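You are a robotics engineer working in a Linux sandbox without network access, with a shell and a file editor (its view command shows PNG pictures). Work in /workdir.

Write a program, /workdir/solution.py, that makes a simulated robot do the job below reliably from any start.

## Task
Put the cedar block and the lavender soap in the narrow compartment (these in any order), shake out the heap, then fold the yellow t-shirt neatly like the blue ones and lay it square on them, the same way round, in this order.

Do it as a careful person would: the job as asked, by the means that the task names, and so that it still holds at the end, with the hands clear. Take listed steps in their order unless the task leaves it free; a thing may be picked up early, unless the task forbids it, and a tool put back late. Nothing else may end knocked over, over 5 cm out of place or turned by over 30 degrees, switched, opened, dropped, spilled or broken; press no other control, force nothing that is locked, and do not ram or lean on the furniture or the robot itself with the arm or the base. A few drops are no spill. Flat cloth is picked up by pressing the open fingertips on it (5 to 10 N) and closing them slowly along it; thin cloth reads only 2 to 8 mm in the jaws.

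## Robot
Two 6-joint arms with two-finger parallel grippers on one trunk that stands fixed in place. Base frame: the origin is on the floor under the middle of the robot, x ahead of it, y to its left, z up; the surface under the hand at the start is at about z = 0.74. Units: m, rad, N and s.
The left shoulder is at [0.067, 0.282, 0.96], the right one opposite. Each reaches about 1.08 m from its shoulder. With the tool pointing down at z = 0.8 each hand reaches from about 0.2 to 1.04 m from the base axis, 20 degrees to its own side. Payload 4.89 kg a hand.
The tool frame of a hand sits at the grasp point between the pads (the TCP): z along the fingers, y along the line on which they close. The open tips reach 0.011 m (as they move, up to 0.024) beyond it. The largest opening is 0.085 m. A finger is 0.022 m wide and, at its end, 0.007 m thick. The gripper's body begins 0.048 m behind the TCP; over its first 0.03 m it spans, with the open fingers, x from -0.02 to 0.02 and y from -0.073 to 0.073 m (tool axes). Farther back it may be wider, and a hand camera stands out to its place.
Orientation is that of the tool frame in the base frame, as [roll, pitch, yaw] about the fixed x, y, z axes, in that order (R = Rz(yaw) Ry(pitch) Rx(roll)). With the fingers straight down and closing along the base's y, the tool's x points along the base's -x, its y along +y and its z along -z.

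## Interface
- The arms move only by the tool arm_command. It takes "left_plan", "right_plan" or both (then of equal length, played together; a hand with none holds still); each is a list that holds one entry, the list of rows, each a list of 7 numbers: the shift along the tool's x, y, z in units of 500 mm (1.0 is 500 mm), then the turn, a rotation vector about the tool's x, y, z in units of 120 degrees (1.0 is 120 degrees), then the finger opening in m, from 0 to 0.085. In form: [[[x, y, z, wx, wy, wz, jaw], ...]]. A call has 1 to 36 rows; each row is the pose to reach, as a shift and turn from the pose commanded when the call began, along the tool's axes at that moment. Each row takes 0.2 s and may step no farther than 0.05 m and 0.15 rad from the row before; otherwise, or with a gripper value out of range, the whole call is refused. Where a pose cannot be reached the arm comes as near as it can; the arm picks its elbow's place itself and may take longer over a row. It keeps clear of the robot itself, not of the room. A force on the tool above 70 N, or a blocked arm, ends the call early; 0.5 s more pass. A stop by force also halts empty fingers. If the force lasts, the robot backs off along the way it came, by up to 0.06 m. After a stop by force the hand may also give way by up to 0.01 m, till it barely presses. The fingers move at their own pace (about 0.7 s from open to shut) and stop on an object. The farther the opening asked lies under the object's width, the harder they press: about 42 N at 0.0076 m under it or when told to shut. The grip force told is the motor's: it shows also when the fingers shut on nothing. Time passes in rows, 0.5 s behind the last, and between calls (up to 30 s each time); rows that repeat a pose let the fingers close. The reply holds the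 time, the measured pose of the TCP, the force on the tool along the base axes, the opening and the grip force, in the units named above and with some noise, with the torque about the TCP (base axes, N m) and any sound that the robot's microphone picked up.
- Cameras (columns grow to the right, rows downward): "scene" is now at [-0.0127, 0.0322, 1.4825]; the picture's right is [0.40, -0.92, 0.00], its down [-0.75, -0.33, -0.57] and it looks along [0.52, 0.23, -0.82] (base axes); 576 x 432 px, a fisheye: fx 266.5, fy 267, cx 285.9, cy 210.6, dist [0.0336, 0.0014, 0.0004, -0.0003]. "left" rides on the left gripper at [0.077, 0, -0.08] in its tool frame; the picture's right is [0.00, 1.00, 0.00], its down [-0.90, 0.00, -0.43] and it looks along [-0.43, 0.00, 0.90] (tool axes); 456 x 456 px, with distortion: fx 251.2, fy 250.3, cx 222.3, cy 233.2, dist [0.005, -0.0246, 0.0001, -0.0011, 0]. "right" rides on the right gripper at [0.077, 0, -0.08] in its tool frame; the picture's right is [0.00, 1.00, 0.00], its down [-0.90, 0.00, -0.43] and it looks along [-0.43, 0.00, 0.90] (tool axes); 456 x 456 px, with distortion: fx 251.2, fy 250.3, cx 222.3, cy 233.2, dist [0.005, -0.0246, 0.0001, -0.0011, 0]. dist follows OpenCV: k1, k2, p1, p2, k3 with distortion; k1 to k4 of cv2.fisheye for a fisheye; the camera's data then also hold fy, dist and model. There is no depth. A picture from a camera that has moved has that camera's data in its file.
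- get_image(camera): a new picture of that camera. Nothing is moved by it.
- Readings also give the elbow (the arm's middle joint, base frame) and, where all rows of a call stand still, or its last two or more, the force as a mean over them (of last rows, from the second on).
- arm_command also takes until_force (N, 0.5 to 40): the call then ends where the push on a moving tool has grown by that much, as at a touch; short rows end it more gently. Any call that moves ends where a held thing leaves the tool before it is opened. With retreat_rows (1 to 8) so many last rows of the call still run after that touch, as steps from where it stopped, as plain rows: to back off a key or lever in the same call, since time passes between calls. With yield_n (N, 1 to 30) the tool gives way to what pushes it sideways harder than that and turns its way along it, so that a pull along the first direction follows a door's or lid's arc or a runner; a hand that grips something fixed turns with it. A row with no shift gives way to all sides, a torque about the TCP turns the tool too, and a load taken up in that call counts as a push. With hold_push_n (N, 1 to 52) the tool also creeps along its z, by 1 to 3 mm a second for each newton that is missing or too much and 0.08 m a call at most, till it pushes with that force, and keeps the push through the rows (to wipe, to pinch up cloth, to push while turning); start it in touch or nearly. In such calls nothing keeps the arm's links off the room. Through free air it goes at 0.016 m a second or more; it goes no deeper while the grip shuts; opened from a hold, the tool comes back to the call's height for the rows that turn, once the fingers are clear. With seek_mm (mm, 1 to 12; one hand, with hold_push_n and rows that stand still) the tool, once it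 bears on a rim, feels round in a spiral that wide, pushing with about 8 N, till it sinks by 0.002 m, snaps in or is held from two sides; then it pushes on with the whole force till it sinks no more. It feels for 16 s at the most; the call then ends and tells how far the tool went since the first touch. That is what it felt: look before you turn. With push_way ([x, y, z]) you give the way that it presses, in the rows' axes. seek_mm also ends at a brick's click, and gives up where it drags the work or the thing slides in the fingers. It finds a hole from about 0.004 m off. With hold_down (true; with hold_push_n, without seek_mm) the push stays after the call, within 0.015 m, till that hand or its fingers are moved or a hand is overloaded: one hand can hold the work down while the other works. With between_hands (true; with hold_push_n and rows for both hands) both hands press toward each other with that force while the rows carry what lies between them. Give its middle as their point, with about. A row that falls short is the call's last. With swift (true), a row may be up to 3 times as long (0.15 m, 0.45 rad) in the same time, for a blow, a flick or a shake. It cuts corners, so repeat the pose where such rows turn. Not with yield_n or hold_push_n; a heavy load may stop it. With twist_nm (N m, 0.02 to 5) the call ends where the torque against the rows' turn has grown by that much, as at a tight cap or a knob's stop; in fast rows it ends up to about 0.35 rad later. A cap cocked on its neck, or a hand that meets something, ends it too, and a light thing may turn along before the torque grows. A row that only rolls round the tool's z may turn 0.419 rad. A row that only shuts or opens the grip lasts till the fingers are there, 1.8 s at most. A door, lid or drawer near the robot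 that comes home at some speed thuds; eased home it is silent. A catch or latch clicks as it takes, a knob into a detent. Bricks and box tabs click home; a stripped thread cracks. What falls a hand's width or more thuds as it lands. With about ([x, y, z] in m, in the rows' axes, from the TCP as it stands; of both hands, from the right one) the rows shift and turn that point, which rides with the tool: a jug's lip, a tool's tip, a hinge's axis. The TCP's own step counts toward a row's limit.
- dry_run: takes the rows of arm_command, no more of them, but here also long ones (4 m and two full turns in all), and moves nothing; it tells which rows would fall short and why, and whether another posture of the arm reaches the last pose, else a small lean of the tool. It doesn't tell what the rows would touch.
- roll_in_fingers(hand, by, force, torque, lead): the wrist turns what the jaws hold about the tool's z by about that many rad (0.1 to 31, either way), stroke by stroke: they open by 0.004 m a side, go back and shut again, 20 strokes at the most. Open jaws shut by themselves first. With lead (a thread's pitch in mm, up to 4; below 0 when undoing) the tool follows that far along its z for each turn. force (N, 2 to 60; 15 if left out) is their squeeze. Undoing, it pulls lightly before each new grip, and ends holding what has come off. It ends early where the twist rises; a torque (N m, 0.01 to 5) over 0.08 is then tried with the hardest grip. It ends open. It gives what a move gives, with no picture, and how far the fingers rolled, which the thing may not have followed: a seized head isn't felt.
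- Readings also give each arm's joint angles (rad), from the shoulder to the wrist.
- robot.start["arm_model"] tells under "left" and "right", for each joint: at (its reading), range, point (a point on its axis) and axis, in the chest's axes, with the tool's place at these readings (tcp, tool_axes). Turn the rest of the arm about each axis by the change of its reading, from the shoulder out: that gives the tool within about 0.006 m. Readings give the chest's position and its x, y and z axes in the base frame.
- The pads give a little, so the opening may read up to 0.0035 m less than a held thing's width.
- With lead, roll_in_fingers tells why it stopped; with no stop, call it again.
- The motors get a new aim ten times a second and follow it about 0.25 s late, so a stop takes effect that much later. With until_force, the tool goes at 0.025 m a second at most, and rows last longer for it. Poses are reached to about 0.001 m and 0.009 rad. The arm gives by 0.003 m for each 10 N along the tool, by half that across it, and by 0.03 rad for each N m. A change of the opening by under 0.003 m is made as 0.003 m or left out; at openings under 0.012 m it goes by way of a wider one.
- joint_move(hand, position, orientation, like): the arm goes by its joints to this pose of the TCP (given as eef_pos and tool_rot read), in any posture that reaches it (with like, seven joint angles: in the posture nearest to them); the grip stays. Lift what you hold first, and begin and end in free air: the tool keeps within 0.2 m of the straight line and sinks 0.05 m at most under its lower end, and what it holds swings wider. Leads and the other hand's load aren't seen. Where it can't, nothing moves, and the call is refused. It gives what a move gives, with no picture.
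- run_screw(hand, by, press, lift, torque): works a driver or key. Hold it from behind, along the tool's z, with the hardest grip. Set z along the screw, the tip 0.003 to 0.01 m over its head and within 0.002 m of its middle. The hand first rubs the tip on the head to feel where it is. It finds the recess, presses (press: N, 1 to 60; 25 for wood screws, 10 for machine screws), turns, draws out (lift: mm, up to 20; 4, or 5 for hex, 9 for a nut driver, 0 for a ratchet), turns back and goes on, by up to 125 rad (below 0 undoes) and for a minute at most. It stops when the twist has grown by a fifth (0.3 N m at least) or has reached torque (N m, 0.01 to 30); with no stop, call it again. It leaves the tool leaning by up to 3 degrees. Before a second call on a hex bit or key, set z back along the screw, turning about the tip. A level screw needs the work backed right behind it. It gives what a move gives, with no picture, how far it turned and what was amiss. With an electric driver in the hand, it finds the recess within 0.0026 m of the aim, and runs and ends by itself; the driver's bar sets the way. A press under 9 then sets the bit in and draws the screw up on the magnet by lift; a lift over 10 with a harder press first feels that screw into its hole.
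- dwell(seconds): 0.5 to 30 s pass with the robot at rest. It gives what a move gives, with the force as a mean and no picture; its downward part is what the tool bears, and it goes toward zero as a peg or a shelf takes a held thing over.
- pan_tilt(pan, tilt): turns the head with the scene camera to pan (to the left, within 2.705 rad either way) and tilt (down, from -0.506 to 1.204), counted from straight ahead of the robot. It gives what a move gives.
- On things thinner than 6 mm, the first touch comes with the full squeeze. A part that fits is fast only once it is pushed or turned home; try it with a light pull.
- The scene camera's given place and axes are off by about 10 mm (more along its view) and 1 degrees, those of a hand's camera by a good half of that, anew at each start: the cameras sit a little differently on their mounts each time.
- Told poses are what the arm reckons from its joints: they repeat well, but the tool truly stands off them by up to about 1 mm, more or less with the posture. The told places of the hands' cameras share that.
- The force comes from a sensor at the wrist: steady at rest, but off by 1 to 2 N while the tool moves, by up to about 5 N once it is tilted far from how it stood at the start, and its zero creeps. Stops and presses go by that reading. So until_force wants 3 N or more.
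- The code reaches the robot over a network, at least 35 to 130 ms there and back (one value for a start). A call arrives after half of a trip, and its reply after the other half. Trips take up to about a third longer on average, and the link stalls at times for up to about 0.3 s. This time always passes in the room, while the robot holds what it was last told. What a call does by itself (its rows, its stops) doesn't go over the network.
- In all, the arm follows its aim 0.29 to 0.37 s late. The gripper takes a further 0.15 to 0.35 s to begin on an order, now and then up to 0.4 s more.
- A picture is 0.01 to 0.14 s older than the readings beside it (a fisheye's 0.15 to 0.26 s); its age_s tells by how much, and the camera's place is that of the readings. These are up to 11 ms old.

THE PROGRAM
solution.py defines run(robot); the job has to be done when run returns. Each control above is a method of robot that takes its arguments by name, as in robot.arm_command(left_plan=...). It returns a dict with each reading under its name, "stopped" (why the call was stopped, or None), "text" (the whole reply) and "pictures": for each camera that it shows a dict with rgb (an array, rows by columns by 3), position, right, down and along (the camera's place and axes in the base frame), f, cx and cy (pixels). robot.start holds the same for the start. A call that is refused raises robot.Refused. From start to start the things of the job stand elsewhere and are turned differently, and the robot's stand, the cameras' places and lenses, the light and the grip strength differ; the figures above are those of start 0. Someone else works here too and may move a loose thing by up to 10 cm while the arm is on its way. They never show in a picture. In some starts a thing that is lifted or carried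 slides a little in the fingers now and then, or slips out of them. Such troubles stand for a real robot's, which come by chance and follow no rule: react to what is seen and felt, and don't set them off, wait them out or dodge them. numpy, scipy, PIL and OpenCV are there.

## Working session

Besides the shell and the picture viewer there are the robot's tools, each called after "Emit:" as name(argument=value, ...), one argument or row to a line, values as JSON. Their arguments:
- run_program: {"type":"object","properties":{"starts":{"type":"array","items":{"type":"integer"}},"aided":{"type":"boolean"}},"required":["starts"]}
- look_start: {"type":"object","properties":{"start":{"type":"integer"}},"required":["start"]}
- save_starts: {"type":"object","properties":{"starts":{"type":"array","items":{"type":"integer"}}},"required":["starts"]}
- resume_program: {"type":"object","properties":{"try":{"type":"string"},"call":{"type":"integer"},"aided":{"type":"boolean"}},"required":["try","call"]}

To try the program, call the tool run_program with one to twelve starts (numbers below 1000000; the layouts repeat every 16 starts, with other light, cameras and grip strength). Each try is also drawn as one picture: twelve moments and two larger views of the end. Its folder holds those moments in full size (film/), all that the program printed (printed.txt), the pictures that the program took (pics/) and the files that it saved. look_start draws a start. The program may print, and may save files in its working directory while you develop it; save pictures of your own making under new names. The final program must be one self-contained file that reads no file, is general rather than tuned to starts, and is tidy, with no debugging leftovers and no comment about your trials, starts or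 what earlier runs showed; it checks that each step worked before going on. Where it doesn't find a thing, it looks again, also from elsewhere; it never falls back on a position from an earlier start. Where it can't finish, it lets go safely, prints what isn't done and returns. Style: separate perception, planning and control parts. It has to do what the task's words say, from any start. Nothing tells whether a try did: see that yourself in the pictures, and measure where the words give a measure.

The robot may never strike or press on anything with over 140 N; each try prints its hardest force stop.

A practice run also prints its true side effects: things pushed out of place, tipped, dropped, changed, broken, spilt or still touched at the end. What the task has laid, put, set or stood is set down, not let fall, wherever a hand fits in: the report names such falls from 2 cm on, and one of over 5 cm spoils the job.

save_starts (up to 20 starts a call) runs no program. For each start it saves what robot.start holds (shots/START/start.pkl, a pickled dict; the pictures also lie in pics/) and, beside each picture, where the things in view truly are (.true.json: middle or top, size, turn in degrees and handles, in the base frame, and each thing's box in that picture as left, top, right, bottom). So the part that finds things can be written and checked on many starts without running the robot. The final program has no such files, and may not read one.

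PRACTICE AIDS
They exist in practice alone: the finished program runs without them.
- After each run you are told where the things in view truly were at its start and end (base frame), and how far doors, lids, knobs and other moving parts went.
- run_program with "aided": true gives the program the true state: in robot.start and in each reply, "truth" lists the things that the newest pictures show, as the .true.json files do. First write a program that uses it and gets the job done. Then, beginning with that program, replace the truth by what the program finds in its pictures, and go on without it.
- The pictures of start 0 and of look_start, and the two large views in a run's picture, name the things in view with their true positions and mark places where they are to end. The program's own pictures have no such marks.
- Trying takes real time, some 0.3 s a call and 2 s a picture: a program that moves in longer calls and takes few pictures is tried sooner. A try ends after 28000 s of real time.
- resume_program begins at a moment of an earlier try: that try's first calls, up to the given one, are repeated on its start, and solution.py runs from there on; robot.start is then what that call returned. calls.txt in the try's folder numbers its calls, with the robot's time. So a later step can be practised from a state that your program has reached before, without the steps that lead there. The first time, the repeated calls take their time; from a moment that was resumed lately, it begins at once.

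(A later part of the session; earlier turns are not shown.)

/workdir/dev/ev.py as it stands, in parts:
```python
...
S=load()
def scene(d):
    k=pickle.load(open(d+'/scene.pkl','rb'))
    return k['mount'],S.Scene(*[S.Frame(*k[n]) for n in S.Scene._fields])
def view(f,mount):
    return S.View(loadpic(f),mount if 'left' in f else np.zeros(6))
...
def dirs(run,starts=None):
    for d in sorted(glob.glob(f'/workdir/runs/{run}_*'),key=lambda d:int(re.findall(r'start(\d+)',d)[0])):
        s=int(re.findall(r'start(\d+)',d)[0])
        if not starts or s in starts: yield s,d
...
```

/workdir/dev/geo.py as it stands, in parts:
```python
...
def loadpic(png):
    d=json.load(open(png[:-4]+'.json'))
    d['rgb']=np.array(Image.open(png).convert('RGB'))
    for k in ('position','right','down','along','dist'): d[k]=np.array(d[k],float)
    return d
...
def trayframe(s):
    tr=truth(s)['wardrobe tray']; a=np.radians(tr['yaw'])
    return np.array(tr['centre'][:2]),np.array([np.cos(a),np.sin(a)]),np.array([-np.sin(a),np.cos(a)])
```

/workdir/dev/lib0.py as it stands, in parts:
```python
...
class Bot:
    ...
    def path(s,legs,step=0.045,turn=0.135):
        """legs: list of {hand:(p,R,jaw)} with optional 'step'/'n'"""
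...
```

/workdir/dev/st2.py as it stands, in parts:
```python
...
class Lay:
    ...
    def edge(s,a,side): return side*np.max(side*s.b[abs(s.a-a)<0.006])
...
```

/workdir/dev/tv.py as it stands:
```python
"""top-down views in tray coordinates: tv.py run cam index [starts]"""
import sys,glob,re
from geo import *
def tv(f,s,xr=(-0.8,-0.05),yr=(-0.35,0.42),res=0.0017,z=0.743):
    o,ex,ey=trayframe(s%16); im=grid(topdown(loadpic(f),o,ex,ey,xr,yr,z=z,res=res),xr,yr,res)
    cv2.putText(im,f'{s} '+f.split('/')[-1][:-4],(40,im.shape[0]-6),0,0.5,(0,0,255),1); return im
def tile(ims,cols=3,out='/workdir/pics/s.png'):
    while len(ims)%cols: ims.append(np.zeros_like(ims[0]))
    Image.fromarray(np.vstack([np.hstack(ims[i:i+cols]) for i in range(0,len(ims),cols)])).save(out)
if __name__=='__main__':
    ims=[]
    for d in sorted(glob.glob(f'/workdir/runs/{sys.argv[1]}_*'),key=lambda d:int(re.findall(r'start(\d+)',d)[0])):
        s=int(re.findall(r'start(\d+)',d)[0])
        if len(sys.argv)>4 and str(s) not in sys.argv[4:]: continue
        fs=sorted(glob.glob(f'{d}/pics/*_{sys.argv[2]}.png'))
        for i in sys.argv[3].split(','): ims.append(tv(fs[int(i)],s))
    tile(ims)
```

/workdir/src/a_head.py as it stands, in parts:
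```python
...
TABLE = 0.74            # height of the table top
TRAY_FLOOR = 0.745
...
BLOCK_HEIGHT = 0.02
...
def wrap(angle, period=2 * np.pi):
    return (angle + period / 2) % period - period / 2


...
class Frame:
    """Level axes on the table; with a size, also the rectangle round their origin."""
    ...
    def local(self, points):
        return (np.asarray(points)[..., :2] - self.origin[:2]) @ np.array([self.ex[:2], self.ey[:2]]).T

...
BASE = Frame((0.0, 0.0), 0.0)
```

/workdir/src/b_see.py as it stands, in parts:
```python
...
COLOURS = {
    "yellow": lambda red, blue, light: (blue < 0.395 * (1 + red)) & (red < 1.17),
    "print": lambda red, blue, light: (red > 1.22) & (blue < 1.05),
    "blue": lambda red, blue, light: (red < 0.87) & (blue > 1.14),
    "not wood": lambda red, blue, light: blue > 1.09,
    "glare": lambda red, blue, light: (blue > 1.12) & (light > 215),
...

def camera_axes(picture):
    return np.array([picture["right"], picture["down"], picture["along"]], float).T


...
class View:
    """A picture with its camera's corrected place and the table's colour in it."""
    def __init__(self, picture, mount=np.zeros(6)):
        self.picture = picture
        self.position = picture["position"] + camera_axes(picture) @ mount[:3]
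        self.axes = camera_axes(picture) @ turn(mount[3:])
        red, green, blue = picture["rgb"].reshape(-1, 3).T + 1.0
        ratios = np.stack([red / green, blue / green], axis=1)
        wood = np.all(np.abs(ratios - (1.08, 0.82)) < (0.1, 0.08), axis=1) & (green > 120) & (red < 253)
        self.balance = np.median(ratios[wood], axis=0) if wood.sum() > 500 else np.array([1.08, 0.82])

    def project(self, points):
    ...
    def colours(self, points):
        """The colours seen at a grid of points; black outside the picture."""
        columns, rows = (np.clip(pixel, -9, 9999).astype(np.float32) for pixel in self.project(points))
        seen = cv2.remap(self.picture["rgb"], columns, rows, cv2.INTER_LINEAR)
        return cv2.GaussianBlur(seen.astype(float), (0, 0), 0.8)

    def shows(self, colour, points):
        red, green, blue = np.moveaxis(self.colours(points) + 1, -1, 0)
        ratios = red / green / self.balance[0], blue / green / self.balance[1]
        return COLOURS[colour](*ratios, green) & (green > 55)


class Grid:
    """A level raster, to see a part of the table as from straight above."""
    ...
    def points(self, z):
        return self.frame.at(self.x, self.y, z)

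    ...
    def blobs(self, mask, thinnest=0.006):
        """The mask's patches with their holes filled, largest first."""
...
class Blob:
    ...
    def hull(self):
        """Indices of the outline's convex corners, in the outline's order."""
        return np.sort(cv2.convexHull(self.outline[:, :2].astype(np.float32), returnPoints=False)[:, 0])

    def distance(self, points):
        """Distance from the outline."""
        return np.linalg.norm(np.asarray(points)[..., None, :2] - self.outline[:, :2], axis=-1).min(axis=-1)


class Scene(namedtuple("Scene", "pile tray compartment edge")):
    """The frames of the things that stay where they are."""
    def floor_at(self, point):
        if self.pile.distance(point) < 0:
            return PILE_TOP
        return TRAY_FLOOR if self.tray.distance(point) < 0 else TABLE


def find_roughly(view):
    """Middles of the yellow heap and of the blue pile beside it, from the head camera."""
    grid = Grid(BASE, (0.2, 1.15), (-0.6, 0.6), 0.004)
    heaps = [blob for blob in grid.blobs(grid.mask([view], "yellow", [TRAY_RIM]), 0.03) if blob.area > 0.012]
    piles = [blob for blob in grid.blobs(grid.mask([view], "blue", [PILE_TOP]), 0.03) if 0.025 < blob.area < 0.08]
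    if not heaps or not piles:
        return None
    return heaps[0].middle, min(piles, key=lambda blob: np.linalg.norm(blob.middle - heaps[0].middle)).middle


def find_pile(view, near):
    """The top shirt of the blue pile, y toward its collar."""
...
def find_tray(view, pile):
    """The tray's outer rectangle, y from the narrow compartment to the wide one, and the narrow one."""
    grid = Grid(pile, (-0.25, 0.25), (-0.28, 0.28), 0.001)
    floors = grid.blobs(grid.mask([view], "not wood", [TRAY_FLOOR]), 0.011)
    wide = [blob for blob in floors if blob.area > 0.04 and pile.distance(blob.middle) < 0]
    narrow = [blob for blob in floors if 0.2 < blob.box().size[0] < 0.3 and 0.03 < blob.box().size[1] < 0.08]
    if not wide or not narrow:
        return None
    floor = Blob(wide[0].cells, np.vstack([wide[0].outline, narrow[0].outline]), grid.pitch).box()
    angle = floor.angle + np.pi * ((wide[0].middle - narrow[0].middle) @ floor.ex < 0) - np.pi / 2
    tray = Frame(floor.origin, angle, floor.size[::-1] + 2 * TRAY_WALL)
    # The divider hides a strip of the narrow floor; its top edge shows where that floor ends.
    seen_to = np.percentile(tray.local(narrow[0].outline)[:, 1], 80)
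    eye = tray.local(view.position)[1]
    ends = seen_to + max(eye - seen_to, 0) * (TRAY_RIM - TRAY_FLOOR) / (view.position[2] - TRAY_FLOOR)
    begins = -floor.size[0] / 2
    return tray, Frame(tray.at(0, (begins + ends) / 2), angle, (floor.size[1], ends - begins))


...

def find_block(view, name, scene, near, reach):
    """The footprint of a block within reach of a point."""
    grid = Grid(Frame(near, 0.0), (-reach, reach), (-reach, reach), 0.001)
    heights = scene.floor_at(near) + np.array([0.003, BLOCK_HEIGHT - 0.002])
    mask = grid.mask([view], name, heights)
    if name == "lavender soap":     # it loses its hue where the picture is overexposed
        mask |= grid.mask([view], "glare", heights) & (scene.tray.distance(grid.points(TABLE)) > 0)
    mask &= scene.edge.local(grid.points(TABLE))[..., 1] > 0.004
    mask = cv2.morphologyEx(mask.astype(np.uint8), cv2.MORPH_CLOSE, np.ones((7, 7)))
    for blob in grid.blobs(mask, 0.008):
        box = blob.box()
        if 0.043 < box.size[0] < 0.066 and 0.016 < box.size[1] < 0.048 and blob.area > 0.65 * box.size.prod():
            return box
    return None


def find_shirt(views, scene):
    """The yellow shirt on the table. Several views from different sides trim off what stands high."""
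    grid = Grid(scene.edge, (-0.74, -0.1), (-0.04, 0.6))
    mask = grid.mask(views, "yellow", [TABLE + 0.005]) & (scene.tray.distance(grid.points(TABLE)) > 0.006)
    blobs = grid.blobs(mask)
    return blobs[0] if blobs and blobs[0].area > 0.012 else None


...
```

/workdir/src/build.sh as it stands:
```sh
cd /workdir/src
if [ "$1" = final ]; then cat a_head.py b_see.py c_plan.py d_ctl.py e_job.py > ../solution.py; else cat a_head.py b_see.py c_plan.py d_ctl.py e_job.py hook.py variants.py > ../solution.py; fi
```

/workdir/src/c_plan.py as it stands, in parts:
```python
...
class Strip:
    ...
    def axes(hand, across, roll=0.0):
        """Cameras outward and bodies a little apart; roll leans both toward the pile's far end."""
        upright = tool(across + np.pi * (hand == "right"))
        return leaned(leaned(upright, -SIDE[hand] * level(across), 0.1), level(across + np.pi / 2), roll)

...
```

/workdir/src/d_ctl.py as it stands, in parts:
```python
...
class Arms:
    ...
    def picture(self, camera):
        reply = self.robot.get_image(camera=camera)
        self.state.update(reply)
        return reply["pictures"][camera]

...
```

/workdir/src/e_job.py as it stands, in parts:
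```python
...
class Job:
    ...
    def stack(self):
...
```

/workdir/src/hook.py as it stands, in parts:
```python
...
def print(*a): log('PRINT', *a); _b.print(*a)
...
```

View /workdir/pics/s.png

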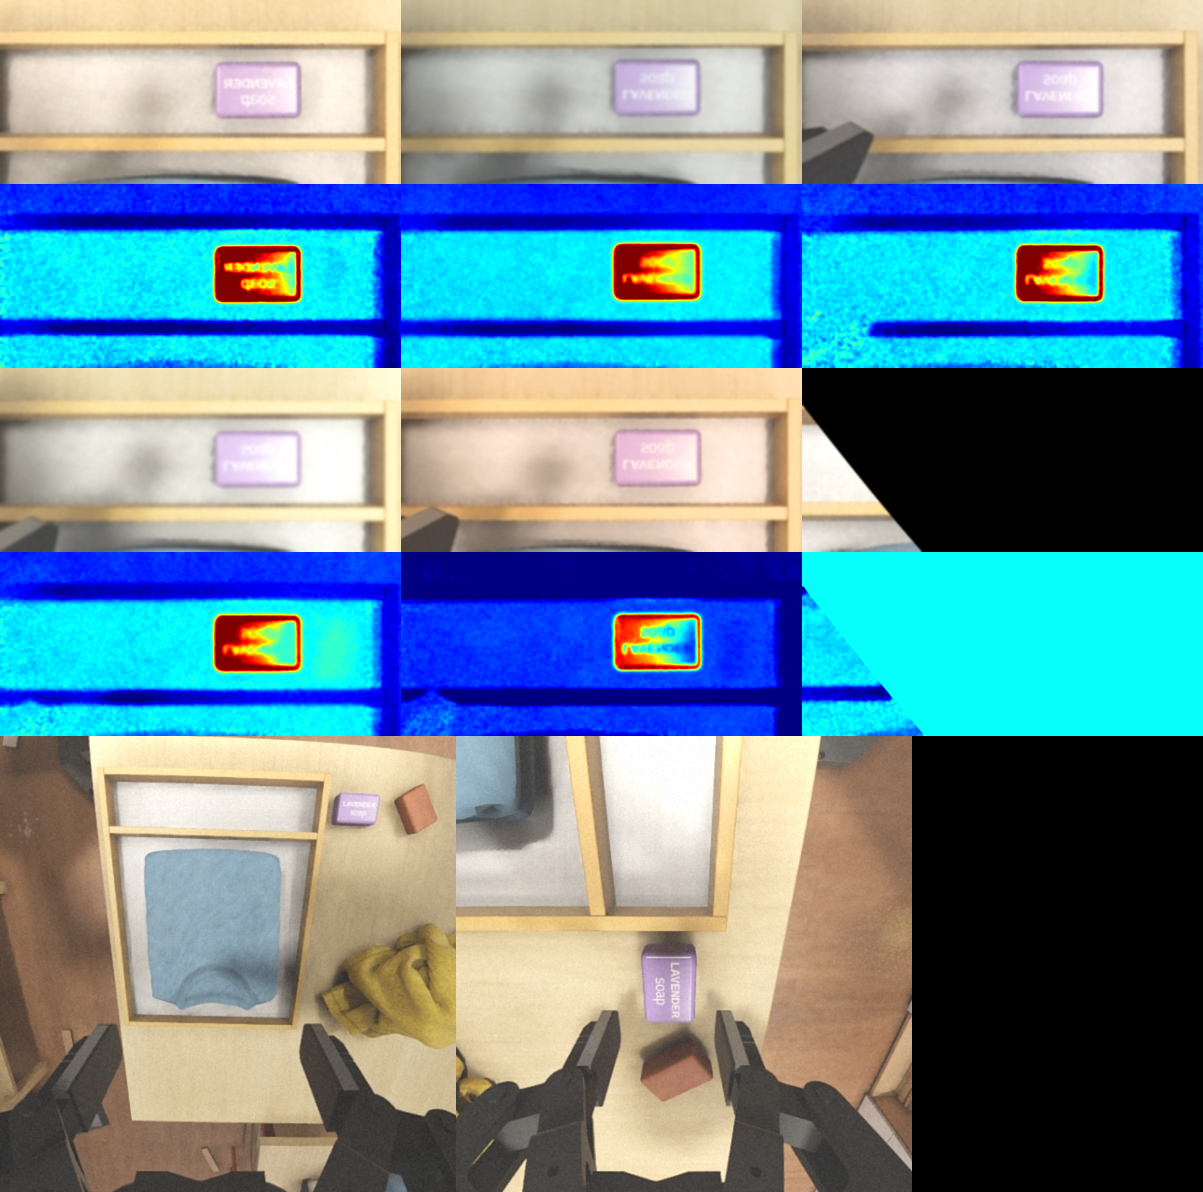

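```bash
cd /workdir/dev; cat > /tmp/b.py <<'E'
import sys; sys.path.insert(0,'/workdir/dev')
from ev import *
np.set_printoptions(precision=3,suppress=True,linewidth=200)
for run in ('012','013'):
  for s,d in dirs(run):
    fs=sorted(glob.glob(d+'/pics/*_left.png'))
    o,ex,ey=trayframe(s%16); T=S.Frame(o,np.arctan2(ex[1],ex[0]))
    out=[]
    for f in fs[1:9]:
        v=S.View(loadpic(f)); rgb=v.picture['rgb'].astype(float)
        body=np.vstack([rgb[400:,:60].reshape(-1,3),rgb[400:,-60:].reshape(-1,3),rgb[443:,150:260].reshape(-1,3)]); body=body[body[:,1]<np.percentile(body[:,1],60)].mean(0)
        def at(x,y,z):
            c=v.colours(S.Grid(T,x,y).points(z)).reshape(-1,3); c=np.median(c,0)+1e-3; return np.r_[c[0]/c[1],c[2]/c[1],c[1]]
        b=np.r_[body[0]/body[1],body[2]/body[1],body[1]]
        out.append(np.r_[b,at((-0.08,0.08),(-0.145,-0.125),0.745),at((-0.1,0.1),(0.2,0.25),0.74),v.balance])
    out=np.array(out); a=out[4:]
    m=np.median(a,0)
    print(s,'body',m[:3],'sd',out[:,:2].std(0),'floor/body',m[3:5]/m[:2],'%d'%m[5],'table/body',m[6:8]/m[:2],'%d'%m[8],'bal/body',m[9:]/m[:2])
E
python /tmp/b.py
```

```text
16 body [ 1.063  0.955 65.448] sd [0.004 0.003] floor/body [0.96  1.033] 115 table/body [0.941 1.047] 0 bal/body [1.049 0.851]
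17 body [ 1.023  0.99  61.86 ] sd [0.005 0.003] floor/body [0.989 1.002] 206 table/body [1.021 0.914] 1 bal/body [1.064 0.832]
18 body [ 1.04   0.969 55.353] sd [0.004 0.003] floor/body [0.971 1.026] 117 table/body [1.005 0.94 ] 100 bal/body [1.057 0.844]
20 body [ 1.06   0.94  56.254] sd [0.005 0.004] floor/body [0.944 1.06 ] 126 table/body [0.968 1.031] 31 bal/body [1.05 0.85]
21 body [ 0.975  1.009 58.563] sd [0.003 0.003] floor/body [1.012 0.999] 103 table/body [1.025 0.991] 27 bal/body [1.07  0.844]
23 body [ 1.001  0.959 61.779] sd [0.003 0.003] floor/body [0.995 1.03 ] 112 table/body [1.031 0.917] 133 bal/body [1.062 0.844]
24 body [ 1.038  0.968 56.766] sd [0.005 0.004] floor/body [0.976 1.019] 99 table/body [0.973 1.024] 30 bal/body [1.066 0.827]
26 body [ 1.047  0.976 51.741] sd [0.004 0.004] floor/body [0.965 1.021] 99 table/body [0.979 1.01 ] 27 bal/body [1.042 0.847]
27 body [ 1.002  0.989 61.417] sd [0.005 0.005] floor/body [0.991 1.014] 102 table/body [0.998 1.006] 28 bal/body [1.045 0.866]
29 body [ 1.048  0.967 71.807] sd [0.002 0.001] floor/body [0.954 1.034] 127 table/body [0.972 0.927] 163 bal/body [1.085 0.844]
30 body [ 1.032  0.971 52.696] sd [0.004 0.003] floor/body [0.976 1.026] 88 table/body [1.029 0.92 ] 112 bal/body [1.061 0.843]
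31 body [ 0.988  0.982 63.325] sd [0.003 0.002] floor/body [1.007 1.009] 114 table/body [1.013 1.005] 32 bal/body [1.075 0.821]
32 body [ 1.068  0.936 70.412] sd [0.005 0.006] floor/body [0.984 1.006] 236 table/body [1.032 0.842] 230 bal/body [1.055 0.829]
33 body [ 1.037  0.962 55.861] sd [0.005 0.005] floor/body [0.999 0.971] 214 table/body [1.072 0.796] 195 bal/body [1.077 0.801]
34 body [ 0.993  0.983 60.994] sd [0.004 0.005] floor/body [0.997 0.996] 224 table/body [1.062 0.827] 212 bal/body [1.068 0.825]
35 body [ 1.013  0.971 59.339] sd [0.003 0.003] floor/body [0.978 1.025] 221 table/body [1.042 0.852] 214 bal/body [1.047 0.855]
36 body [ 1.043  0.973 55.828] sd [0.003 0.004] floor/body [0.981 1.016] 219 table/body [1.045 0.847] 207 bal/body [1.051 0.844]
37 body [ 1.022  0.961 65.772] sd [0.004 0.005] floor/body [0.982 1.011] 246 table/body [1.031 0.858] 234 bal/body [1.051 0.839]
38 body [ 1.024  0.973 57.293] sd [0.004 0.004] floor/body [1.001 0.988] 230 table/body [1.059 0.829] 222 bal/body [1.07  0.822]
39 body [ 1.148  0.906 60.47 ] sd [0.007 0.008] floor/body [0.96  1.015] 222 table/body [1.003 0.859] 219 bal/body [1.011 0.872]
40 body [ 1.019  0.986 62.04 ] sd [0.004 0.005] floor/body [0.982 1.019] 221 table/body [1.042 0.858] 216 bal/body [1.047 0.853]
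43 body [ 1.016  0.983 56.434] sd [0.004 0.004] floor/body [0.996 1.001] 235 table/body [1.057 0.837] 217 bal/body [1.063 0.834]
45 body [ 1.031  0.975 54.374] sd [0.003 0.005] floor/body [0.991 0.996] 232 table/body [1.052 0.829] 203 bal/body [1.063 0.823]
47 body [ 1.054  0.973 57.413] sd [0.004 0.004] floor/body [0.983 1.026] 220 table/body [1.03  0.886] 218 bal/body [1.041 0.876]
```

```bash
cd /workdir/dev; cat > /tmp/b.py <<'E'
import sys; sys.path.insert(0,'/workdir/dev')
from ev import *
np.set_printoptions(precision=3,suppress=True,linewidth=200)
def table_colour(pictures):
    red, green, blue = np.vstack([p["rgb"][::3,::3].reshape(-1,3) for p in pictures]).T + 1.0
    bright = (green > np.percentile(green, 75)) & (red < 254)
    return np.median([red[bright]/green[bright], blue[bright]/green[bright]],axis=1), bright.mean()
def geo_colour(p):
    v=S.View(p); c=v.colours(S.Grid(S.BASE,(0.4,1.0),(-0.3,0.5),0.01).points(0.74)).reshape(-1,3)+1
    c=c[(c[:,1]>np.percentile(c[:,1],55))&(c[:,0]<254)]
    return np.median(c[:,[0,2]]/c[:,1:2],axis=0),len(c)
for run in ('012','013'):
  for s,d in dirs(run):
    fs=sorted(glob.glob(d+'/pics/*_left.png')); ps=[loadpic(f) for f in fs[:8]]
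    sp=loadpic(d+'/pics/000_scene.png')
    print(s,*table_colour(ps),np.median([S.View(p).balance for p in ps],0),'| scene',table_colour([sp])[0],*geo_colour(sp),S.View(sp).balance)
E
python /tmp/b.py
```

```text
16 [1.106 0.822] 0.21198710180055402 [1.116 0.811] | scene [1.07  0.948] [1.086 0.804] 288 [1.138 0.848]
17 [1.08  0.829] 0.24752748441828254 [1.09  0.823] | scene [1.086 0.875] [1.098 0.828] 2058 [1.112 0.832]
18 [1.084 0.835] 0.24257163261772854 [1.097 0.819] | scene [1.028 0.966] [1.054 0.837] 2160 [1.074 0.843]
20 [1.095 0.815] 0.1625097385734072 [1.107 0.805] | scene [1.038 0.947] [1.083 0.825] 2160 [1.092 0.841]
21 [1.037 0.856] 0.2347374913434903 [1.048 0.851] | scene [1.07  0.944] [1.085 0.831] 2160 [1.093 0.836]
23 [1.056 0.815] 0.23533262638504154 [1.063 0.811] | scene [1.057 0.968] [1.07  0.848] 2160 [1.085 0.848]
24 [1.095 0.81 ] 0.2475599463296399 [1.103 0.801] | scene [1.089 0.918] [1.115 0.788] 1886 [1.119 0.826]
26 [1.085 0.834] 0.24328038434903046 [1.09  0.827] | scene [1.079 0.856] [1.08  0.816] 2160 [1.109 0.822]
27 [1.039 0.866] 0.19882379674515235 [1.052 0.854] | scene [1.048 0.957] [1.058 0.859] 2160 [1.103 0.829]
29 [1.05  0.983] 0.013969442520775623 [1.138 0.818] | scene [1.006 0.94 ] [1.047 0.864] 2160 [1.093 0.865]
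30 [1.089 0.821] 0.2470297351108033 [1.094 0.818] | scene [1.029 0.888] [1.035 0.825] 2160 [1.067 0.846]
31 [1.056 0.811] 0.24814426073407203 [1.062 0.807] | scene [1.085 0.915] [1.104 0.803] 2160 [1.111 0.821]
32 [1.052 0.813] 0.03420403393351801 [1.128 0.78 ] | scene [1.054 0.875] [1.049 0.846] 2160 [1.087 0.842]
33 [1.107 0.776] 0.23619827735457063 [1.115 0.772] | scene [1.042 0.882] [1.098 0.741] 2160 [1.072 0.857]
34 [1.049 0.822] 0.24255540166204986 [1.058 0.813] | scene [1.109 0.909] [1.148 0.776] 518 [1.144 0.87 ]
35 [1.052 0.838] 0.2448547870498615 [1.058 0.833] | scene [1.021 0.947] [1.067 0.836] 2160 [1.087 0.851]
36 [1.088 0.829] 0.24715958275623268 [1.094 0.823] | scene [1.063 0.907] [1.071 0.826] 2160 [1.09  0.836]
37 [1.058 0.819] 0.1625584314404432 [1.072 0.807] | scene [1.072 0.799] [1.08  0.753] 2160 [1.068 0.815]
38 [1.085 0.81 ] 0.21267962257617729 [1.094 0.801] | scene [1.111 0.879] [1.117 0.8  ] 2160 [1.122 0.832]
39 [1.156 0.783] 0.06066049168975069 [1.164 0.783] | scene [1.074 0.889] [1.087 0.807] 2085 [1.098 0.832]
40 [1.06 0.85] 0.24066720048476453 [1.066 0.842] | scene [1.032 0.9  ] [1.036 0.84 ] 2160 [1.083 0.83 ]
43 [1.072 0.831] 0.23779973164819945 [1.079 0.821] | scene [1.09  0.913] [1.103 0.805] 2115 [1.114 0.827]
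45 [1.083 0.815] 0.21119719529085873 [1.094 0.806] | scene [1.046 0.905] [1.049 0.832] 2160 [1.088 0.844]
47 [1.085 0.864] 0.23776185941828254 [1.093 0.856] | scene [1.02  0.932] [1.039 0.871] 2160 [1.083 0.859]
```

```bash
cd /workdir/src; python - <<'E'
import re
s=open('b_see.py').read()
s=s.replace('''        red, green, blue = picture["rgb"].reshape(-1, 3).T + 1.0
        ratios = np.stack([red / green, blue / green], axis=1)
        wood = np.all(np.abs(ratios - (1.08, 0.82)) < (0.1, 0.08), axis=1) & (green > 120) & (red < 253)
        self.balance = np.median(ratios[wood], axis=0) if wood.sum() > 500 else np.array([1.08, 0.82])
''','''        self.balance = self.table_hue()

    def table_hue(self):
        if self.picture["model"] == "fisheye":      # the table is the brighter half of what lies ahead
            ahead = self.colours(Grid(BASE, (0.4, 1.0), (-0.3, 0.5), 0.01).points(TABLE)).reshape(-1, 3)
            guess = np.median(hue(ahead[ahead[:, 1] >= np.median(ahead[:, 1])]), axis=0)
        else:                                       # the grey gripper is the darkest part of the lowest rows
            lowest = self.picture["rgb"][-60:].reshape(-1, 3)
            guess = hue(lowest[lowest[:, 1] <= np.percentile(lowest[:, 1], 30)].mean(axis=0)) * WOOD
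        pixels = self.picture["rgb"][::2, ::2].reshape(-1, 3)
        wood = np.all(np.abs(hue(pixels) - guess) < 0.06, axis=1) & (pixels[:, 1] > 120) & (pixels[:, 0] < 253)
        return np.median(hue(pixels[wood]), axis=0) if wood.sum() > 500 else guess
''')
s=s.replace('''        red, green, blue = np.moveaxis(self.colours(points) + 1, -1, 0)
        ratios = red / green / self.balance[0], blue / green / self.balance[1]
        return COLOURS[colour](*ratios, green) & (green > 55)
''','''        seen = self.colours(points)
        red, blue = np.moveaxis(hue(seen) / self.balance, -1, 0)
        return COLOURS[colour](red, blue, seen[..., 1]) & (seen[..., 1] > 55)

    def behind_fingers(self, points):
        """Whether a hand's open fingers may hide these points from its camera."""
        x, y, z = np.moveaxis((points - self.position) @ self.axes, -1, 0)
        return (np.abs(x) > 0.25 * z) & (y > 0.16 * z + 0.7 * np.maximum(np.abs(x) - 0.55 * z, 0))
''')
s=s.replace('''

def camera_axes(picture):''','''WOOD = np.array([1.055, 0.84])      # the table top's ratios relative to those of grey


def hue(colours):
    return (colours[..., ::2] + 1.0) / (colours[..., 1:2] + 1.0)


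def camera_axes(picture):''',1).replace('}\nWOOD','}\nWOOD')
s=s.replace('''    floors = grid.blobs(grid.mask([view], "not wood", [TRAY_FLOOR]), 0.011)
''','''    mask = grid.mask([view], "not wood", [TRAY_FLOOR]) & ~view.behind_fingers(grid.points(TRAY_FLOOR))
    floors = grid.blobs(mask, 0.011)
''')
s=s.replace('''    angle = floor.angle + np.pi * ((wide[0].middle''','''    if abs(floor.size[1] - narrow[0].box().size[0]) > 0.012 or floor.size[0] > 0.36:
        return None
    angle = floor.angle + np.pi * ((wide[0].middle''')
a=s.index('def find_block'); b=s.index('def find_shirt')
s=s[:a]+'''def find_block(view, name, scene, near, reach):
    """The footprint of a block within reach of a point: what its top and its foot have in common."""
    grid = Grid(Frame(near, 0.0), (-reach, reach), (-reach, reach), 0.001)
    footprint = scene.edge.local(grid.points(TABLE))[..., 1] > 0.004
    on_wood = scene.tray.distance(grid.points(TABLE)) > 0
    for z in scene.floor_at(near) + np.array([0.003, BLOCK_HEIGHT - 0.002]):
        mask = grid.mask([view], name, [z])
        if name == "lavender soap":     # it loses its hue where it shines
            mask |= grid.mask([view], "glare", [z]) & on_wood
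        footprint &= convex_patches(mask)
    for blob in grid.blobs(footprint, 0.008):
        box = blob.box()
        if 0.043 < box.size[0] < 0.066 and 0.016 < box.size[1] < 0.048 and blob.area > 0.65 * box.size.prod():
            return box
    return None


'''+s[b:]
s=s.replace('''def find_roughly(view):''','''def convex_patches(mask):
    """The mask with each of its patches filled out to its convex hull."""
    filled = np.zeros(mask.shape, np.uint8)
    solid = cv2.morphologyEx(mask.astype(np.uint8), cv2.MORPH_OPEN, np.ones((2, 2)))
    for contour in cv2.findContours(solid, cv2.RETR_EXTERNAL, cv2.CHAIN_APPROX_SIMPLE)[0]:
        if max(cv2.boundingRect(contour)[2:]) < 100:
            cv2.fillConvexPoly(filled, cv2.convexHull(contour), 1)
    return filled > 0


def find_roughly(view):''')
s=s.replace("np.ones((2, 2))","np.ones((3, 3))")
s=s.replace('''        return TRAY_FLOOR if self.tray.distance(point) < 0 else TABLE
''','''        return TRAY_FLOOR if self.tray.distance(point) < 0 else TABLE
''')
open('b_see.py','w').write(s)
E
bash build.sh; cd ../dev; cat > /tmp/b.py <<'E'
import sys; sys.path.insert(0,'/workdir/dev')
from ev import *
np.set_printoptions(precision=3,suppress=True,linewidth=200)
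for s,d in dirs('013'):
    m,sc=scene(d); fs=sorted(glob.glob(d+'/pics/*_left.png'))
    o,ex,ey=trayframe(s%16); T=S.Frame(o,np.arctan2(ex[1],ex[0]))
    r=S.find_roughly(S.View(loadpic(d+'/pics/000_scene.png')))
    v=view(fs[8],m); p=S.find_pile(v,r[1]); t,c=S.find_tray(v,p)
    print(s,T.local(r[0]),T.local(r[1]),v.balance,*[f"{T.local(f.origin)} {np.degrees(S.wrap(f.angle-T.angle)):.1f} {f.size}" for f in (p,t,c)])
    sc=S.Scene(p,t,c,sc.edge); out=[]
    for f in fs[10:19]:
        v=view(f,m); g=v.position+v.axes[:,2]*(v.position[2]-0.75)/-v.axes[2,2]
        for n in S.BLOCKS:
            b=S.find_block(v,n,sc,g,0.2)
            if b: out.append(f"{f[-12:-9]}{n[0]}:%d,%d %dx%d"%(*(T.local(b.origin)*1000),*(b.size*1000)))
    print('    ',*out,sep=' | ')
E
python /tmp/b.py
```

```text
32 [-0.349  0.079] [0.002 0.008] [1.127 0.777] [-0.003  0.024] 1.3 [0.179 0.215] [-0.001  0.001] 0.3 [0.278 0.346] [-0.001 -0.135] 0.3 [0.258 0.054]
     | 024l:-226,-133 54x35 | 024c:-308,-109 49x31 | 027l:-227,-134 53x35 | 027c:-309,-110 49x31 | 029l:-227,-134 52x34 | 039l:53,-134 53x35 | 042c:-309,-110 50x32 | 044c:-309,-110 50x32 | 054l:52,-135 53x36 | 054c:-56,-136 49x31
33 [-0.319  0.06 ] [0.011 0.025] [1.12  0.768] [-0.     0.024] 1.0 [0.179 0.217] [-0.001  0.003] -0.4 [0.281 0.351] [-0.002 -0.136] -0.4 [0.261 0.054]
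     | 024l:-210,-173 53x35 | 024c:-320,-113 49x32 | 027l:-210,-172 53x35 | 027c:-320,-113 50x32 | 030l:-210,-173 52x35 | 030c:-320,-114 50x32 | 040l:52,-136 53x35 | 043c:-320,-113 50x33 | 045c:-320,-113 50x32 | 056l:52,-136 53x35 | 056c:-55,-133 48x30
34 [-0.322  0.112] [-0.011  0.04 ] [1.06  0.811] [-0.003  0.024] 0.8 [0.18  0.216] [-0. -0.] 0.1 [0.276 0.346] [ 0.    -0.136] 0.1 [0.256 0.054]
     | 024l:-187,-193 54x35 | 024c:-246,-122 50x32 | 027l:-187,-192 53x35 | 027c:-246,-122 50x32 | 029l:-187,-192 53x34 | 039l:53,-137 53x35 | 039c:185,-184 43x18 | 042c:-245,-122 50x32 | 044c:-246,-122 50x32 | 055l:53,-137 52x35 | 055c:-56,-138 48x30
35 [-0.349  0.087] [-0.006  0.029] [1.06 0.83] [-0.002  0.025] 2.5 [0.179 0.219] [-0.001 -0.   ] 0.4 [0.276 0.347] [ 0.    -0.136] 0.4 [0.256 0.054]
     | 025l:-196,-120 53x36 | 025c:-276,-147 49x33 | 027l:-196,-119 53x36 | 027c:-276,-147 49x32 | 030l:-196,-119 53x35 | 030c:-276,-147 50x33 | 040l:54,-135 53x36 | 042c:-276,-147 49x32 | 045c:-276,-147 50x32 | 055l:54,-136 54x36 | 055c:-54,-137 49x31
36 [-0.361  0.053] [-0.009  0.018] [1.098 0.82 ] [-0.003  0.024] 0.3 [0.18  0.217] [-0.  0.] -0.1 [0.277 0.348] [-0.001 -0.136] -0.1 [0.257 0.055]
     | 024l:-187,-152 54x34 | 024c:-307,-94 50x32 | 027l:-188,-152 54x35 | 027c:-308,-94 50x33 | 029l:-188,-151 53x34 | 040l:53,-136 53x35 | 040c:232,-120 51x18 | 042c:-306,-94 50x32 | 045l:41,-131 45x30 | 054l:53,-136 53x35
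37 [-0.327  0.098] [0.001 0.021] [1.071 0.808] [-0.002  0.024] 1.8 [0.178 0.215] [-0.001 -0.001] 0.2 [0.276 0.346] [-0.001 -0.136] 0.2 [0.256 0.055]
     | 025l:-197,-104 52x36 | 025c:-311,-151 49x33 | 027l:-197,-103 52x36 | 027c:-311,-151 50x32 | 030l:-197,-103 52x35 | 040l:52,-135 52x35 | 042c:-312,-151 50x33 | 045l:40,-130 44x30 | 054l:53,-136 52x35
38 [-0.316  0.073] [ 0.017 -0.017] [1.094 0.8  ] [-0.002  0.024] 1.4 [0.179 0.217] [-0.002 -0.   ] -0.2 [0.278 0.346] [-0.002 -0.136] -0.2 [0.258 0.054]
     | 024l:-240,-113 52x31 | 024c:-323,-101 49x32 | 026l:-234,-120 53x35 | 026c:-323,-101 49x31 | 029l:-234,-120 52x33 | 029c:-324,-101 49x29 | 039l:-11,-137 53x36 | 041c:-323,-101 49x32 | 044c:-322,-101 48x31 | 057c:-343,-103 49x31 | 059c:-342,-103 49x30 | 073c:-342,-101 49x32
39 [-0.297  0.063] [0.01  0.004] [1.185 0.759] [-0.003  0.024] 1.4 [0.18  0.216] [-0.003  0.001] 0.5 [0.281 0.347] [-0.002 -0.135] 0.5 [0.261 0.054]
     | 025l:-175,-191 49x36 | 025c:-289,-171 50x32 | 027l:-175,-191 53x36 | 027c:-290,-170 51x33 | 030l:-173,-192 53x35 | 030c:-289,-170 49x32 | 040l:52,-134 53x35 | 043c:-290,-171 50x32 | 045l:42,-128 45x30 | 055l:53,-134 53x35
40 [-0.264  0.054] [0.021 0.026] [1.067 0.842] [-0.003  0.026] 1.0 [0.18  0.217] [-0.     0.001] 0.5 [0.276 0.346] [ 0.001 -0.135] 0.5 [0.256 0.054]
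     | 025c:-303,-150 50x32 | 027l:-185,-147 53x35 | 027c:-303,-150 50x32 | 029l:-185,-147 52x35 | 039l:-374,-114 53x35 | 039c:-303,-150 50x32 | 042l:-374,-114 52x34 | 042c:-303,-150 50x32 | 052l:-9,-135 54x36 | 055c:-303,-150 50x32 | 058c:-303,-151 50x32 | 068c:-331,-140 50x32
43 [-0.315  0.079] [0.019 0.012] [1.081 0.82 ] [-0.004  0.024] 0.7 [0.18  0.216] [-0.002  0.   ] 0.1 [0.278 0.346] [-0.002 -0.135] 0.1 [0.258 0.054]
     | 024l:-203,-127 53x35 | 024c:-277,-176 50x32 | 027l:-203,-127 53x36 | 027c:-277,-177 49x32 | 029l:-203,-127 52x34 | 040l:52,-135 54x36 | 042c:-278,-177 50x32 | 045c:-228,-166 50x32 | 049c:-187,-158 50x32 | 052c:-187,-157 50x32 | 054c:-187,-158 50x32
45 [-0.317  0.106] [-0.007  0.018] [1.098 0.802] [-0.003  0.023] 0.9 [0.18  0.216] [-0.001  0.   ] 0.1 [0.278 0.346] [-0.001 -0.135] 0.1 [0.258 0.055]
     | 024l:-176,-139 53x34 | 024c:-257,-143 50x33 | 026l:-176,-139 52x34 | 026c:-256,-144 50x32 | 029l:-177,-139 50x33 | 029c:-257,-143 49x31 | 038l:-170,-78 55x34 | 038c:-256,-144 50x32 | 040l:-170,-78 55x35 | 040c:-256,-143 50x32 | 042l:-171,-78 51x35 | 052l:-213,-64 52x34 | 052c:-257,-143 50x32 | 055l:-213,-64 52x32 | 055c:-257,-144 50x32 | 065l:54,-133 53x35 | 065c:176,0 50x40
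47 [-0.331  0.048] [ 0.012 -0.003] [1.104 0.846] [-0.003  0.024] 1.3 [0.18  0.216] [-0. -0.] 0.5 [0.276 0.346] [ 0.001 -0.136] 0.5 [0.256 0.054]
     | 024c:-287,-142 50x32 | 026l:-189,-135 52x35 | 026c:-287,-142 50x32 | 029l:-189,-135 52x33 | 029c:-287,-142 49x33 | 031l:-189,-135 51x34 | 031c:-287,-142 50x33 | 041l:-189,-135 52x34 | 041c:-321,-147 49x31 | 044l:-189,-135 51x35 | 044c:-321,-147 49x31 | 054l:-187,-135 51x31 | 054c:-6,-136 47x30
```

```bash
cd /workdir; for s in 37 45; do echo == $s; grep -vE "locate_blocks" runs/013_start$s/log.txt | cut -c1-120 | head -34 | tail -32; done; cat runs/013_start45/printed.txt | head -20 | cut -c1-200
```

```text
== 37
   GRIP lavender soap [0.589 0.05  0.   ] [0.053 0.035] room 0.015 width 0.053 [-0.  0.  0.]
t=35.9 real=60 grip_block n=13 {} l:[0.59  0.05  0.791] F[-0. -0.  0.] gap 0.0672  
t=39.5 real=65 grip_block n=13 {'until_force': 6} l:[0.59  0.051 0.741] F[0. 0. 0.] gap 0.0672  
t=40.9 real=67 grip_block n=1 {} l:[0.591 0.05  0.741] F[ 0. -0.  1.] gap 0.0520  
t=44.8 real=73 set_block_down n=16 {} l:[ 0.388 -0.105  0.78 ] F[ 1. -0.  0.] gap 0.0520  
t=47.9 real=79 set_block_down n=10 {'until_force': 6} l:[ 0.388 -0.104  0.746] F[ 0. -0.  1.] gap 0.0520 stopped in row 
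t=49.3 real=80 set_block_down n=1 {} l:[ 0.388 -0.104  0.746] F[ 0. -0.  1.] gap 0.0668  
t=50.6 real=82 set_block_down n=3 {} l:[ 0.389 -0.104  0.846] F[ 0. -0.  0.] gap 0.0668  
t=52.2 real=85 measure_block n=4 {} l:[ 0.431 -0.123  0.859] F[1. 0. 1.] gap 0.0848 r:[ 0.45 -0.5   0.98] F[ 0.  0. -0.]
PRINT Trying again: the lavender soap cannot be seen
t=63.5 real=104 stow_blocks n=1 {} l:[ 0.75  -0.11   0.981] F[ 0. -0. -0.] gap 0.0848 r:[ 0.45  -0.499  0.981] F[-0.  0.
t=64.4 real=105 stow_blocks n=1 {} l:[ 0.75  -0.11   0.981] F[0. 0. 0.] gap 0.0848 r:[ 0.45  -0.499  0.981] F[0. 0. 0.] 
t=66.8 real=108 measure_block n=8 {} l:[ 0.431 -0.121  0.859] F[ 1. -1.  1.] gap 0.0848 r:[ 0.45  -0.5    0.979] F[0. 0.
   GRIP lavender soap [ 0.392 -0.101  0.   ] [0.045 0.035] room 0.015 width 0.045 [-0.  0.  0.]
t=69.0 real=111 grip_block n=6 {} l:[ 0.392 -0.102  0.797] F[ 0. -0.  0.] gap 0.0597  
t=72.5 real=116 grip_block n=13 {'until_force': 6} l:[ 0.392 -0.102  0.746] F[-0.  0.  0.] gap 0.0597  
t=74.1 real=118 grip_block n=1 {} l:[ 0.392 -0.102  0.746] F[-0. -0.  1.] gap 0.0520  
t=75.5 real=121 grip_block n=1 {} l:[ 0.392 -0.102  0.746] F[-0. -0.  1.] gap 0.0597  
PRINT Trying again: the fingers did not close on the lavender soap alone
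t=76.6 real=122 stow_blocks n=1 {} l:[ 0.392 -0.102  0.746] F[-0. -0.  1.] gap 0.0716 r:[ 0.45  -0.5    0.979] F[-0. -0.
t=78.4 real=124 stow_blocks n=5 {} l:[ 0.391 -0.101  0.92 ] F[-0. -1.  0.] gap 0.0716 r:[ 0.45  -0.5    0.979] F[-0.  0.
t=80.0 real=126 measure_block n=4 {} l:[ 0.433 -0.119  0.859] F[ 0. -0.  1.] gap 0.0848 r:[ 0.45  -0.5    0.981] F[0. 0.
PRINT Trying again: the lavender soap cannot be seen
t=93.0 real=150 stow_blocks n=1 {} l:[ 0.75  -0.111  0.981] F[-0. -0.  0.] gap 0.0848 r:[ 0.45 -0.5   0.98] F[0. 0. 0.] 
t=94.0 real=151 stow_blocks n=1 {} l:[ 0.75  -0.11   0.981] F[-1. -0.  0.] gap 0.0848 r:[ 0.45 -0.5   0.98] F[0. 0. 0.] 
t=96.4 real=154 measure_block n=8 {} l:[ 0.433 -0.118  0.859] F[ 0. -0.  1.] gap 0.0848 r:[ 0.45 -0.5   0.98] F[ 0. -0. 
PRINT Trying again: the lavender soap cannot be seen
t=107.6 real=175 stow_blocks n=1 {} l:[ 0.749 -0.111  0.98 ] F[-0. -0.  0.] gap 0.0848 r:[ 0.45 -0.5   0.98] F[ 0. -0. -
t=108.5 real=177 stow_blocks n=1 {} l:[ 0.749 -0.11   0.98 ] F[ 0. -0.  0.] gap 0.0848 r:[ 0.45  -0.5    0.979] F[0. 0. 
t=109.5 real=178  n=1 {} l:[ 0.749 -0.11   0.98 ] F[ 0. -0.  0.] gap 0.0848 r:[ 0.45  -0.5    0.979] F[0. 0. 0.] gap 0.0
t=110.5 real=179  n=1 {} l:[ 0.749 -0.11   0.98 ] F[-0. -0.  0.] gap 0.0848 r:[ 0.45  -0.5    0.979] F[ 0. -0.  0.] gap 
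PRINT Stopped: the lavender soap cannot be seen. Not done: put the block and the soap in the narrow compartment; shake o
== 45
   GRIP lavender soap [0.655 0.097 0.   ] [0.053 0.034] room 0.024 width 0.034 [-0. -0.  0.]
t=32.6 real=52 grip_block n=8 {} l:[0.656 0.096 0.791] F[-1. -0.  0.] gap 0.0484  
t=36.2 real=58 grip_block n=13 {'until_force': 6} l:[0.656 0.096 0.741] F[-0.  0. -1.] gap 0.0484  
t=37.5 real=59 grip_block n=1 {} l:[0.656 0.096 0.741] F[-0.  0. -1.] gap 0.0191  
t=38.9 real=60 grip_block n=1 {} l:[0.656 0.096 0.741] F[-0.  0. -1.] gap 0.0484  
PRINT Trying again: the fingers did not close on the lavender soap alone
t=40.3 real=63 stow_blocks n=1 {} l:[0.656 0.096 0.741] F[-0.  0. -1.] gap 0.0605 r:[ 0.45  -0.499  0.981] F[-0.  0. -0.
t=42.1 real=64 stow_blocks n=5 {} l:[0.655 0.097 0.92 ] F[-1.  0. -1.] gap 0.0605 r:[ 0.45  -0.499  0.981] F[0. 0. 0.] g
t=44.1 real=67 measure_block n=6 {} l:[0.701 0.102 0.86 ] F[-1. -0. -0.] gap 0.0851 r:[ 0.45  -0.5    0.979] F[0. 0. 0.]
t=45.4 real=70 measure_block n=2 {} l:[0.739 0.052 0.858] F[ 0.  0. -1.] gap 0.0851 r:[ 0.45 -0.5   0.98] F[0. 0. 0.] ga
   GRIP lavender soap [0.694 0.049 0.   ] [0.055 0.035] room 0.016 width 0.035 [-0. -0.  0.]
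t=48.0 real=74 grip_block n=8 {} l:[0.695 0.048 0.792] F[-0.  1.  0.] gap 0.0493  
t=51.5 real=78 grip_block n=13 {'until_force': 6} l:[0.695 0.048 0.741] F[0. 0. 0.] gap 0.0493  
t=53.1 real=81 grip_block n=1 {} l:[0.695 0.048 0.741] F[-0. -0.  1.] gap 0.0341  
t=54.6 real=84 set_block_down n=4 {} l:[0.733 0.068 0.781] F[-1. -0. -1.] gap 0.0341  
t=57.9 real=90 set_block_down n=12 {'until_force': 6} l:[0.734 0.068 0.741] F[-0.  0.  2.] gap 0.0341 stopped in row 12 
t=59.5 real=93 set_block_down n=1 {} l:[0.734 0.068 0.741] F[-0.  0.  1.] gap 0.0488  
t=60.9 real=95 set_block_down n=3 {} l:[0.733 0.068 0.84 ] F[-0.  0. -0.] gap 0.0488  
t=62.9 real=97 measure_block n=6 {} l:[0.779 0.073 0.859] F[-1.  1. -1.] gap 0.0851 r:[ 0.45 -0.5   0.98] F[0. 0. 0.] ga
   GRIP lavender soap [0.734 0.069 0.   ] [0.052 0.034] room 0.027 width 0.052 [-0.  0.  0.]
t=65.6 real=102 grip_block n=9 {} l:[0.735 0.069 0.791] F[ 0.  0. -1.] gap 0.0660  
t=69.1 real=108 grip_block n=13 {'until_force': 6} l:[0.735 0.069 0.741] F[-0.  0.  0.] gap 0.0660  
t=70.7 real=111 grip_block n=1 {} l:[0.735 0.069 0.741] F[-1.  0.  1.] gap 0.0519  
t=74.1 real=116 set_block_down n=13 {} l:[ 0.496 -0.071  0.78 ] F[-1.  1. -1.] gap 0.0519  
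t=76.9 real=121 set_block_down n=10 {'until_force': 6} l:[ 0.496 -0.071  0.747] F[0. 0. 2.] gap 0.0519 stopped in row 10
t=78.3 real=124 set_block_down n=1 {} l:[ 0.496 -0.07   0.746] F[-0. -0.  0.] gap 0.0669  
t=79.7 real=126 set_block_down n=3 {} l:[ 0.496 -0.07   0.847] F[-0.  0.  0.] gap 0.0669  
t=81.5 real=128 measure_block n=5 {} l:[ 0.54  -0.08   0.859] F[-0.  1. -1.] gap 0.0847 r:[ 0.45 -0.5   0.98] F[-0.  0. 
t=90.8 real=146 measure_block n=5 {} l:[0.752 0.091 0.859] F[-0.  0. -0.] gap 0.0847 r:[ 0.45 -0.5   0.98] F[-0. -0.  0.
PRINT Trying again: the lavender soap cannot be seen
t=100.6 real=166 stow_blocks n=1 {} l:[ 0.822 -0.058  0.992] F[-1.  1. -0.] gap 0.0847 r:[ 0.45 -0.5   0.98] F[0. 0. 0.]
t=101.6 real=168 stow_blocks n=1 {} l:[ 0.822 -0.058  0.992] F[-1.  1.  0.] gap 0.0847 r:[ 0.45 -0.5   0.98] F[0. 0. 0.]
Trying again: the fingers did not close on the lavender soap alone
Trying again: the lavender soap cannot be seen
Trying again: the lavender soap cannot be seen
Trying again: the lavender soap cannot be seen
Stopped: the lavender soap cannot be seen. Not done: put the block and the soap in the narrow compartment; shake out the heap; fold the t-shirt's sides; lay it folded and square on the pile
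```

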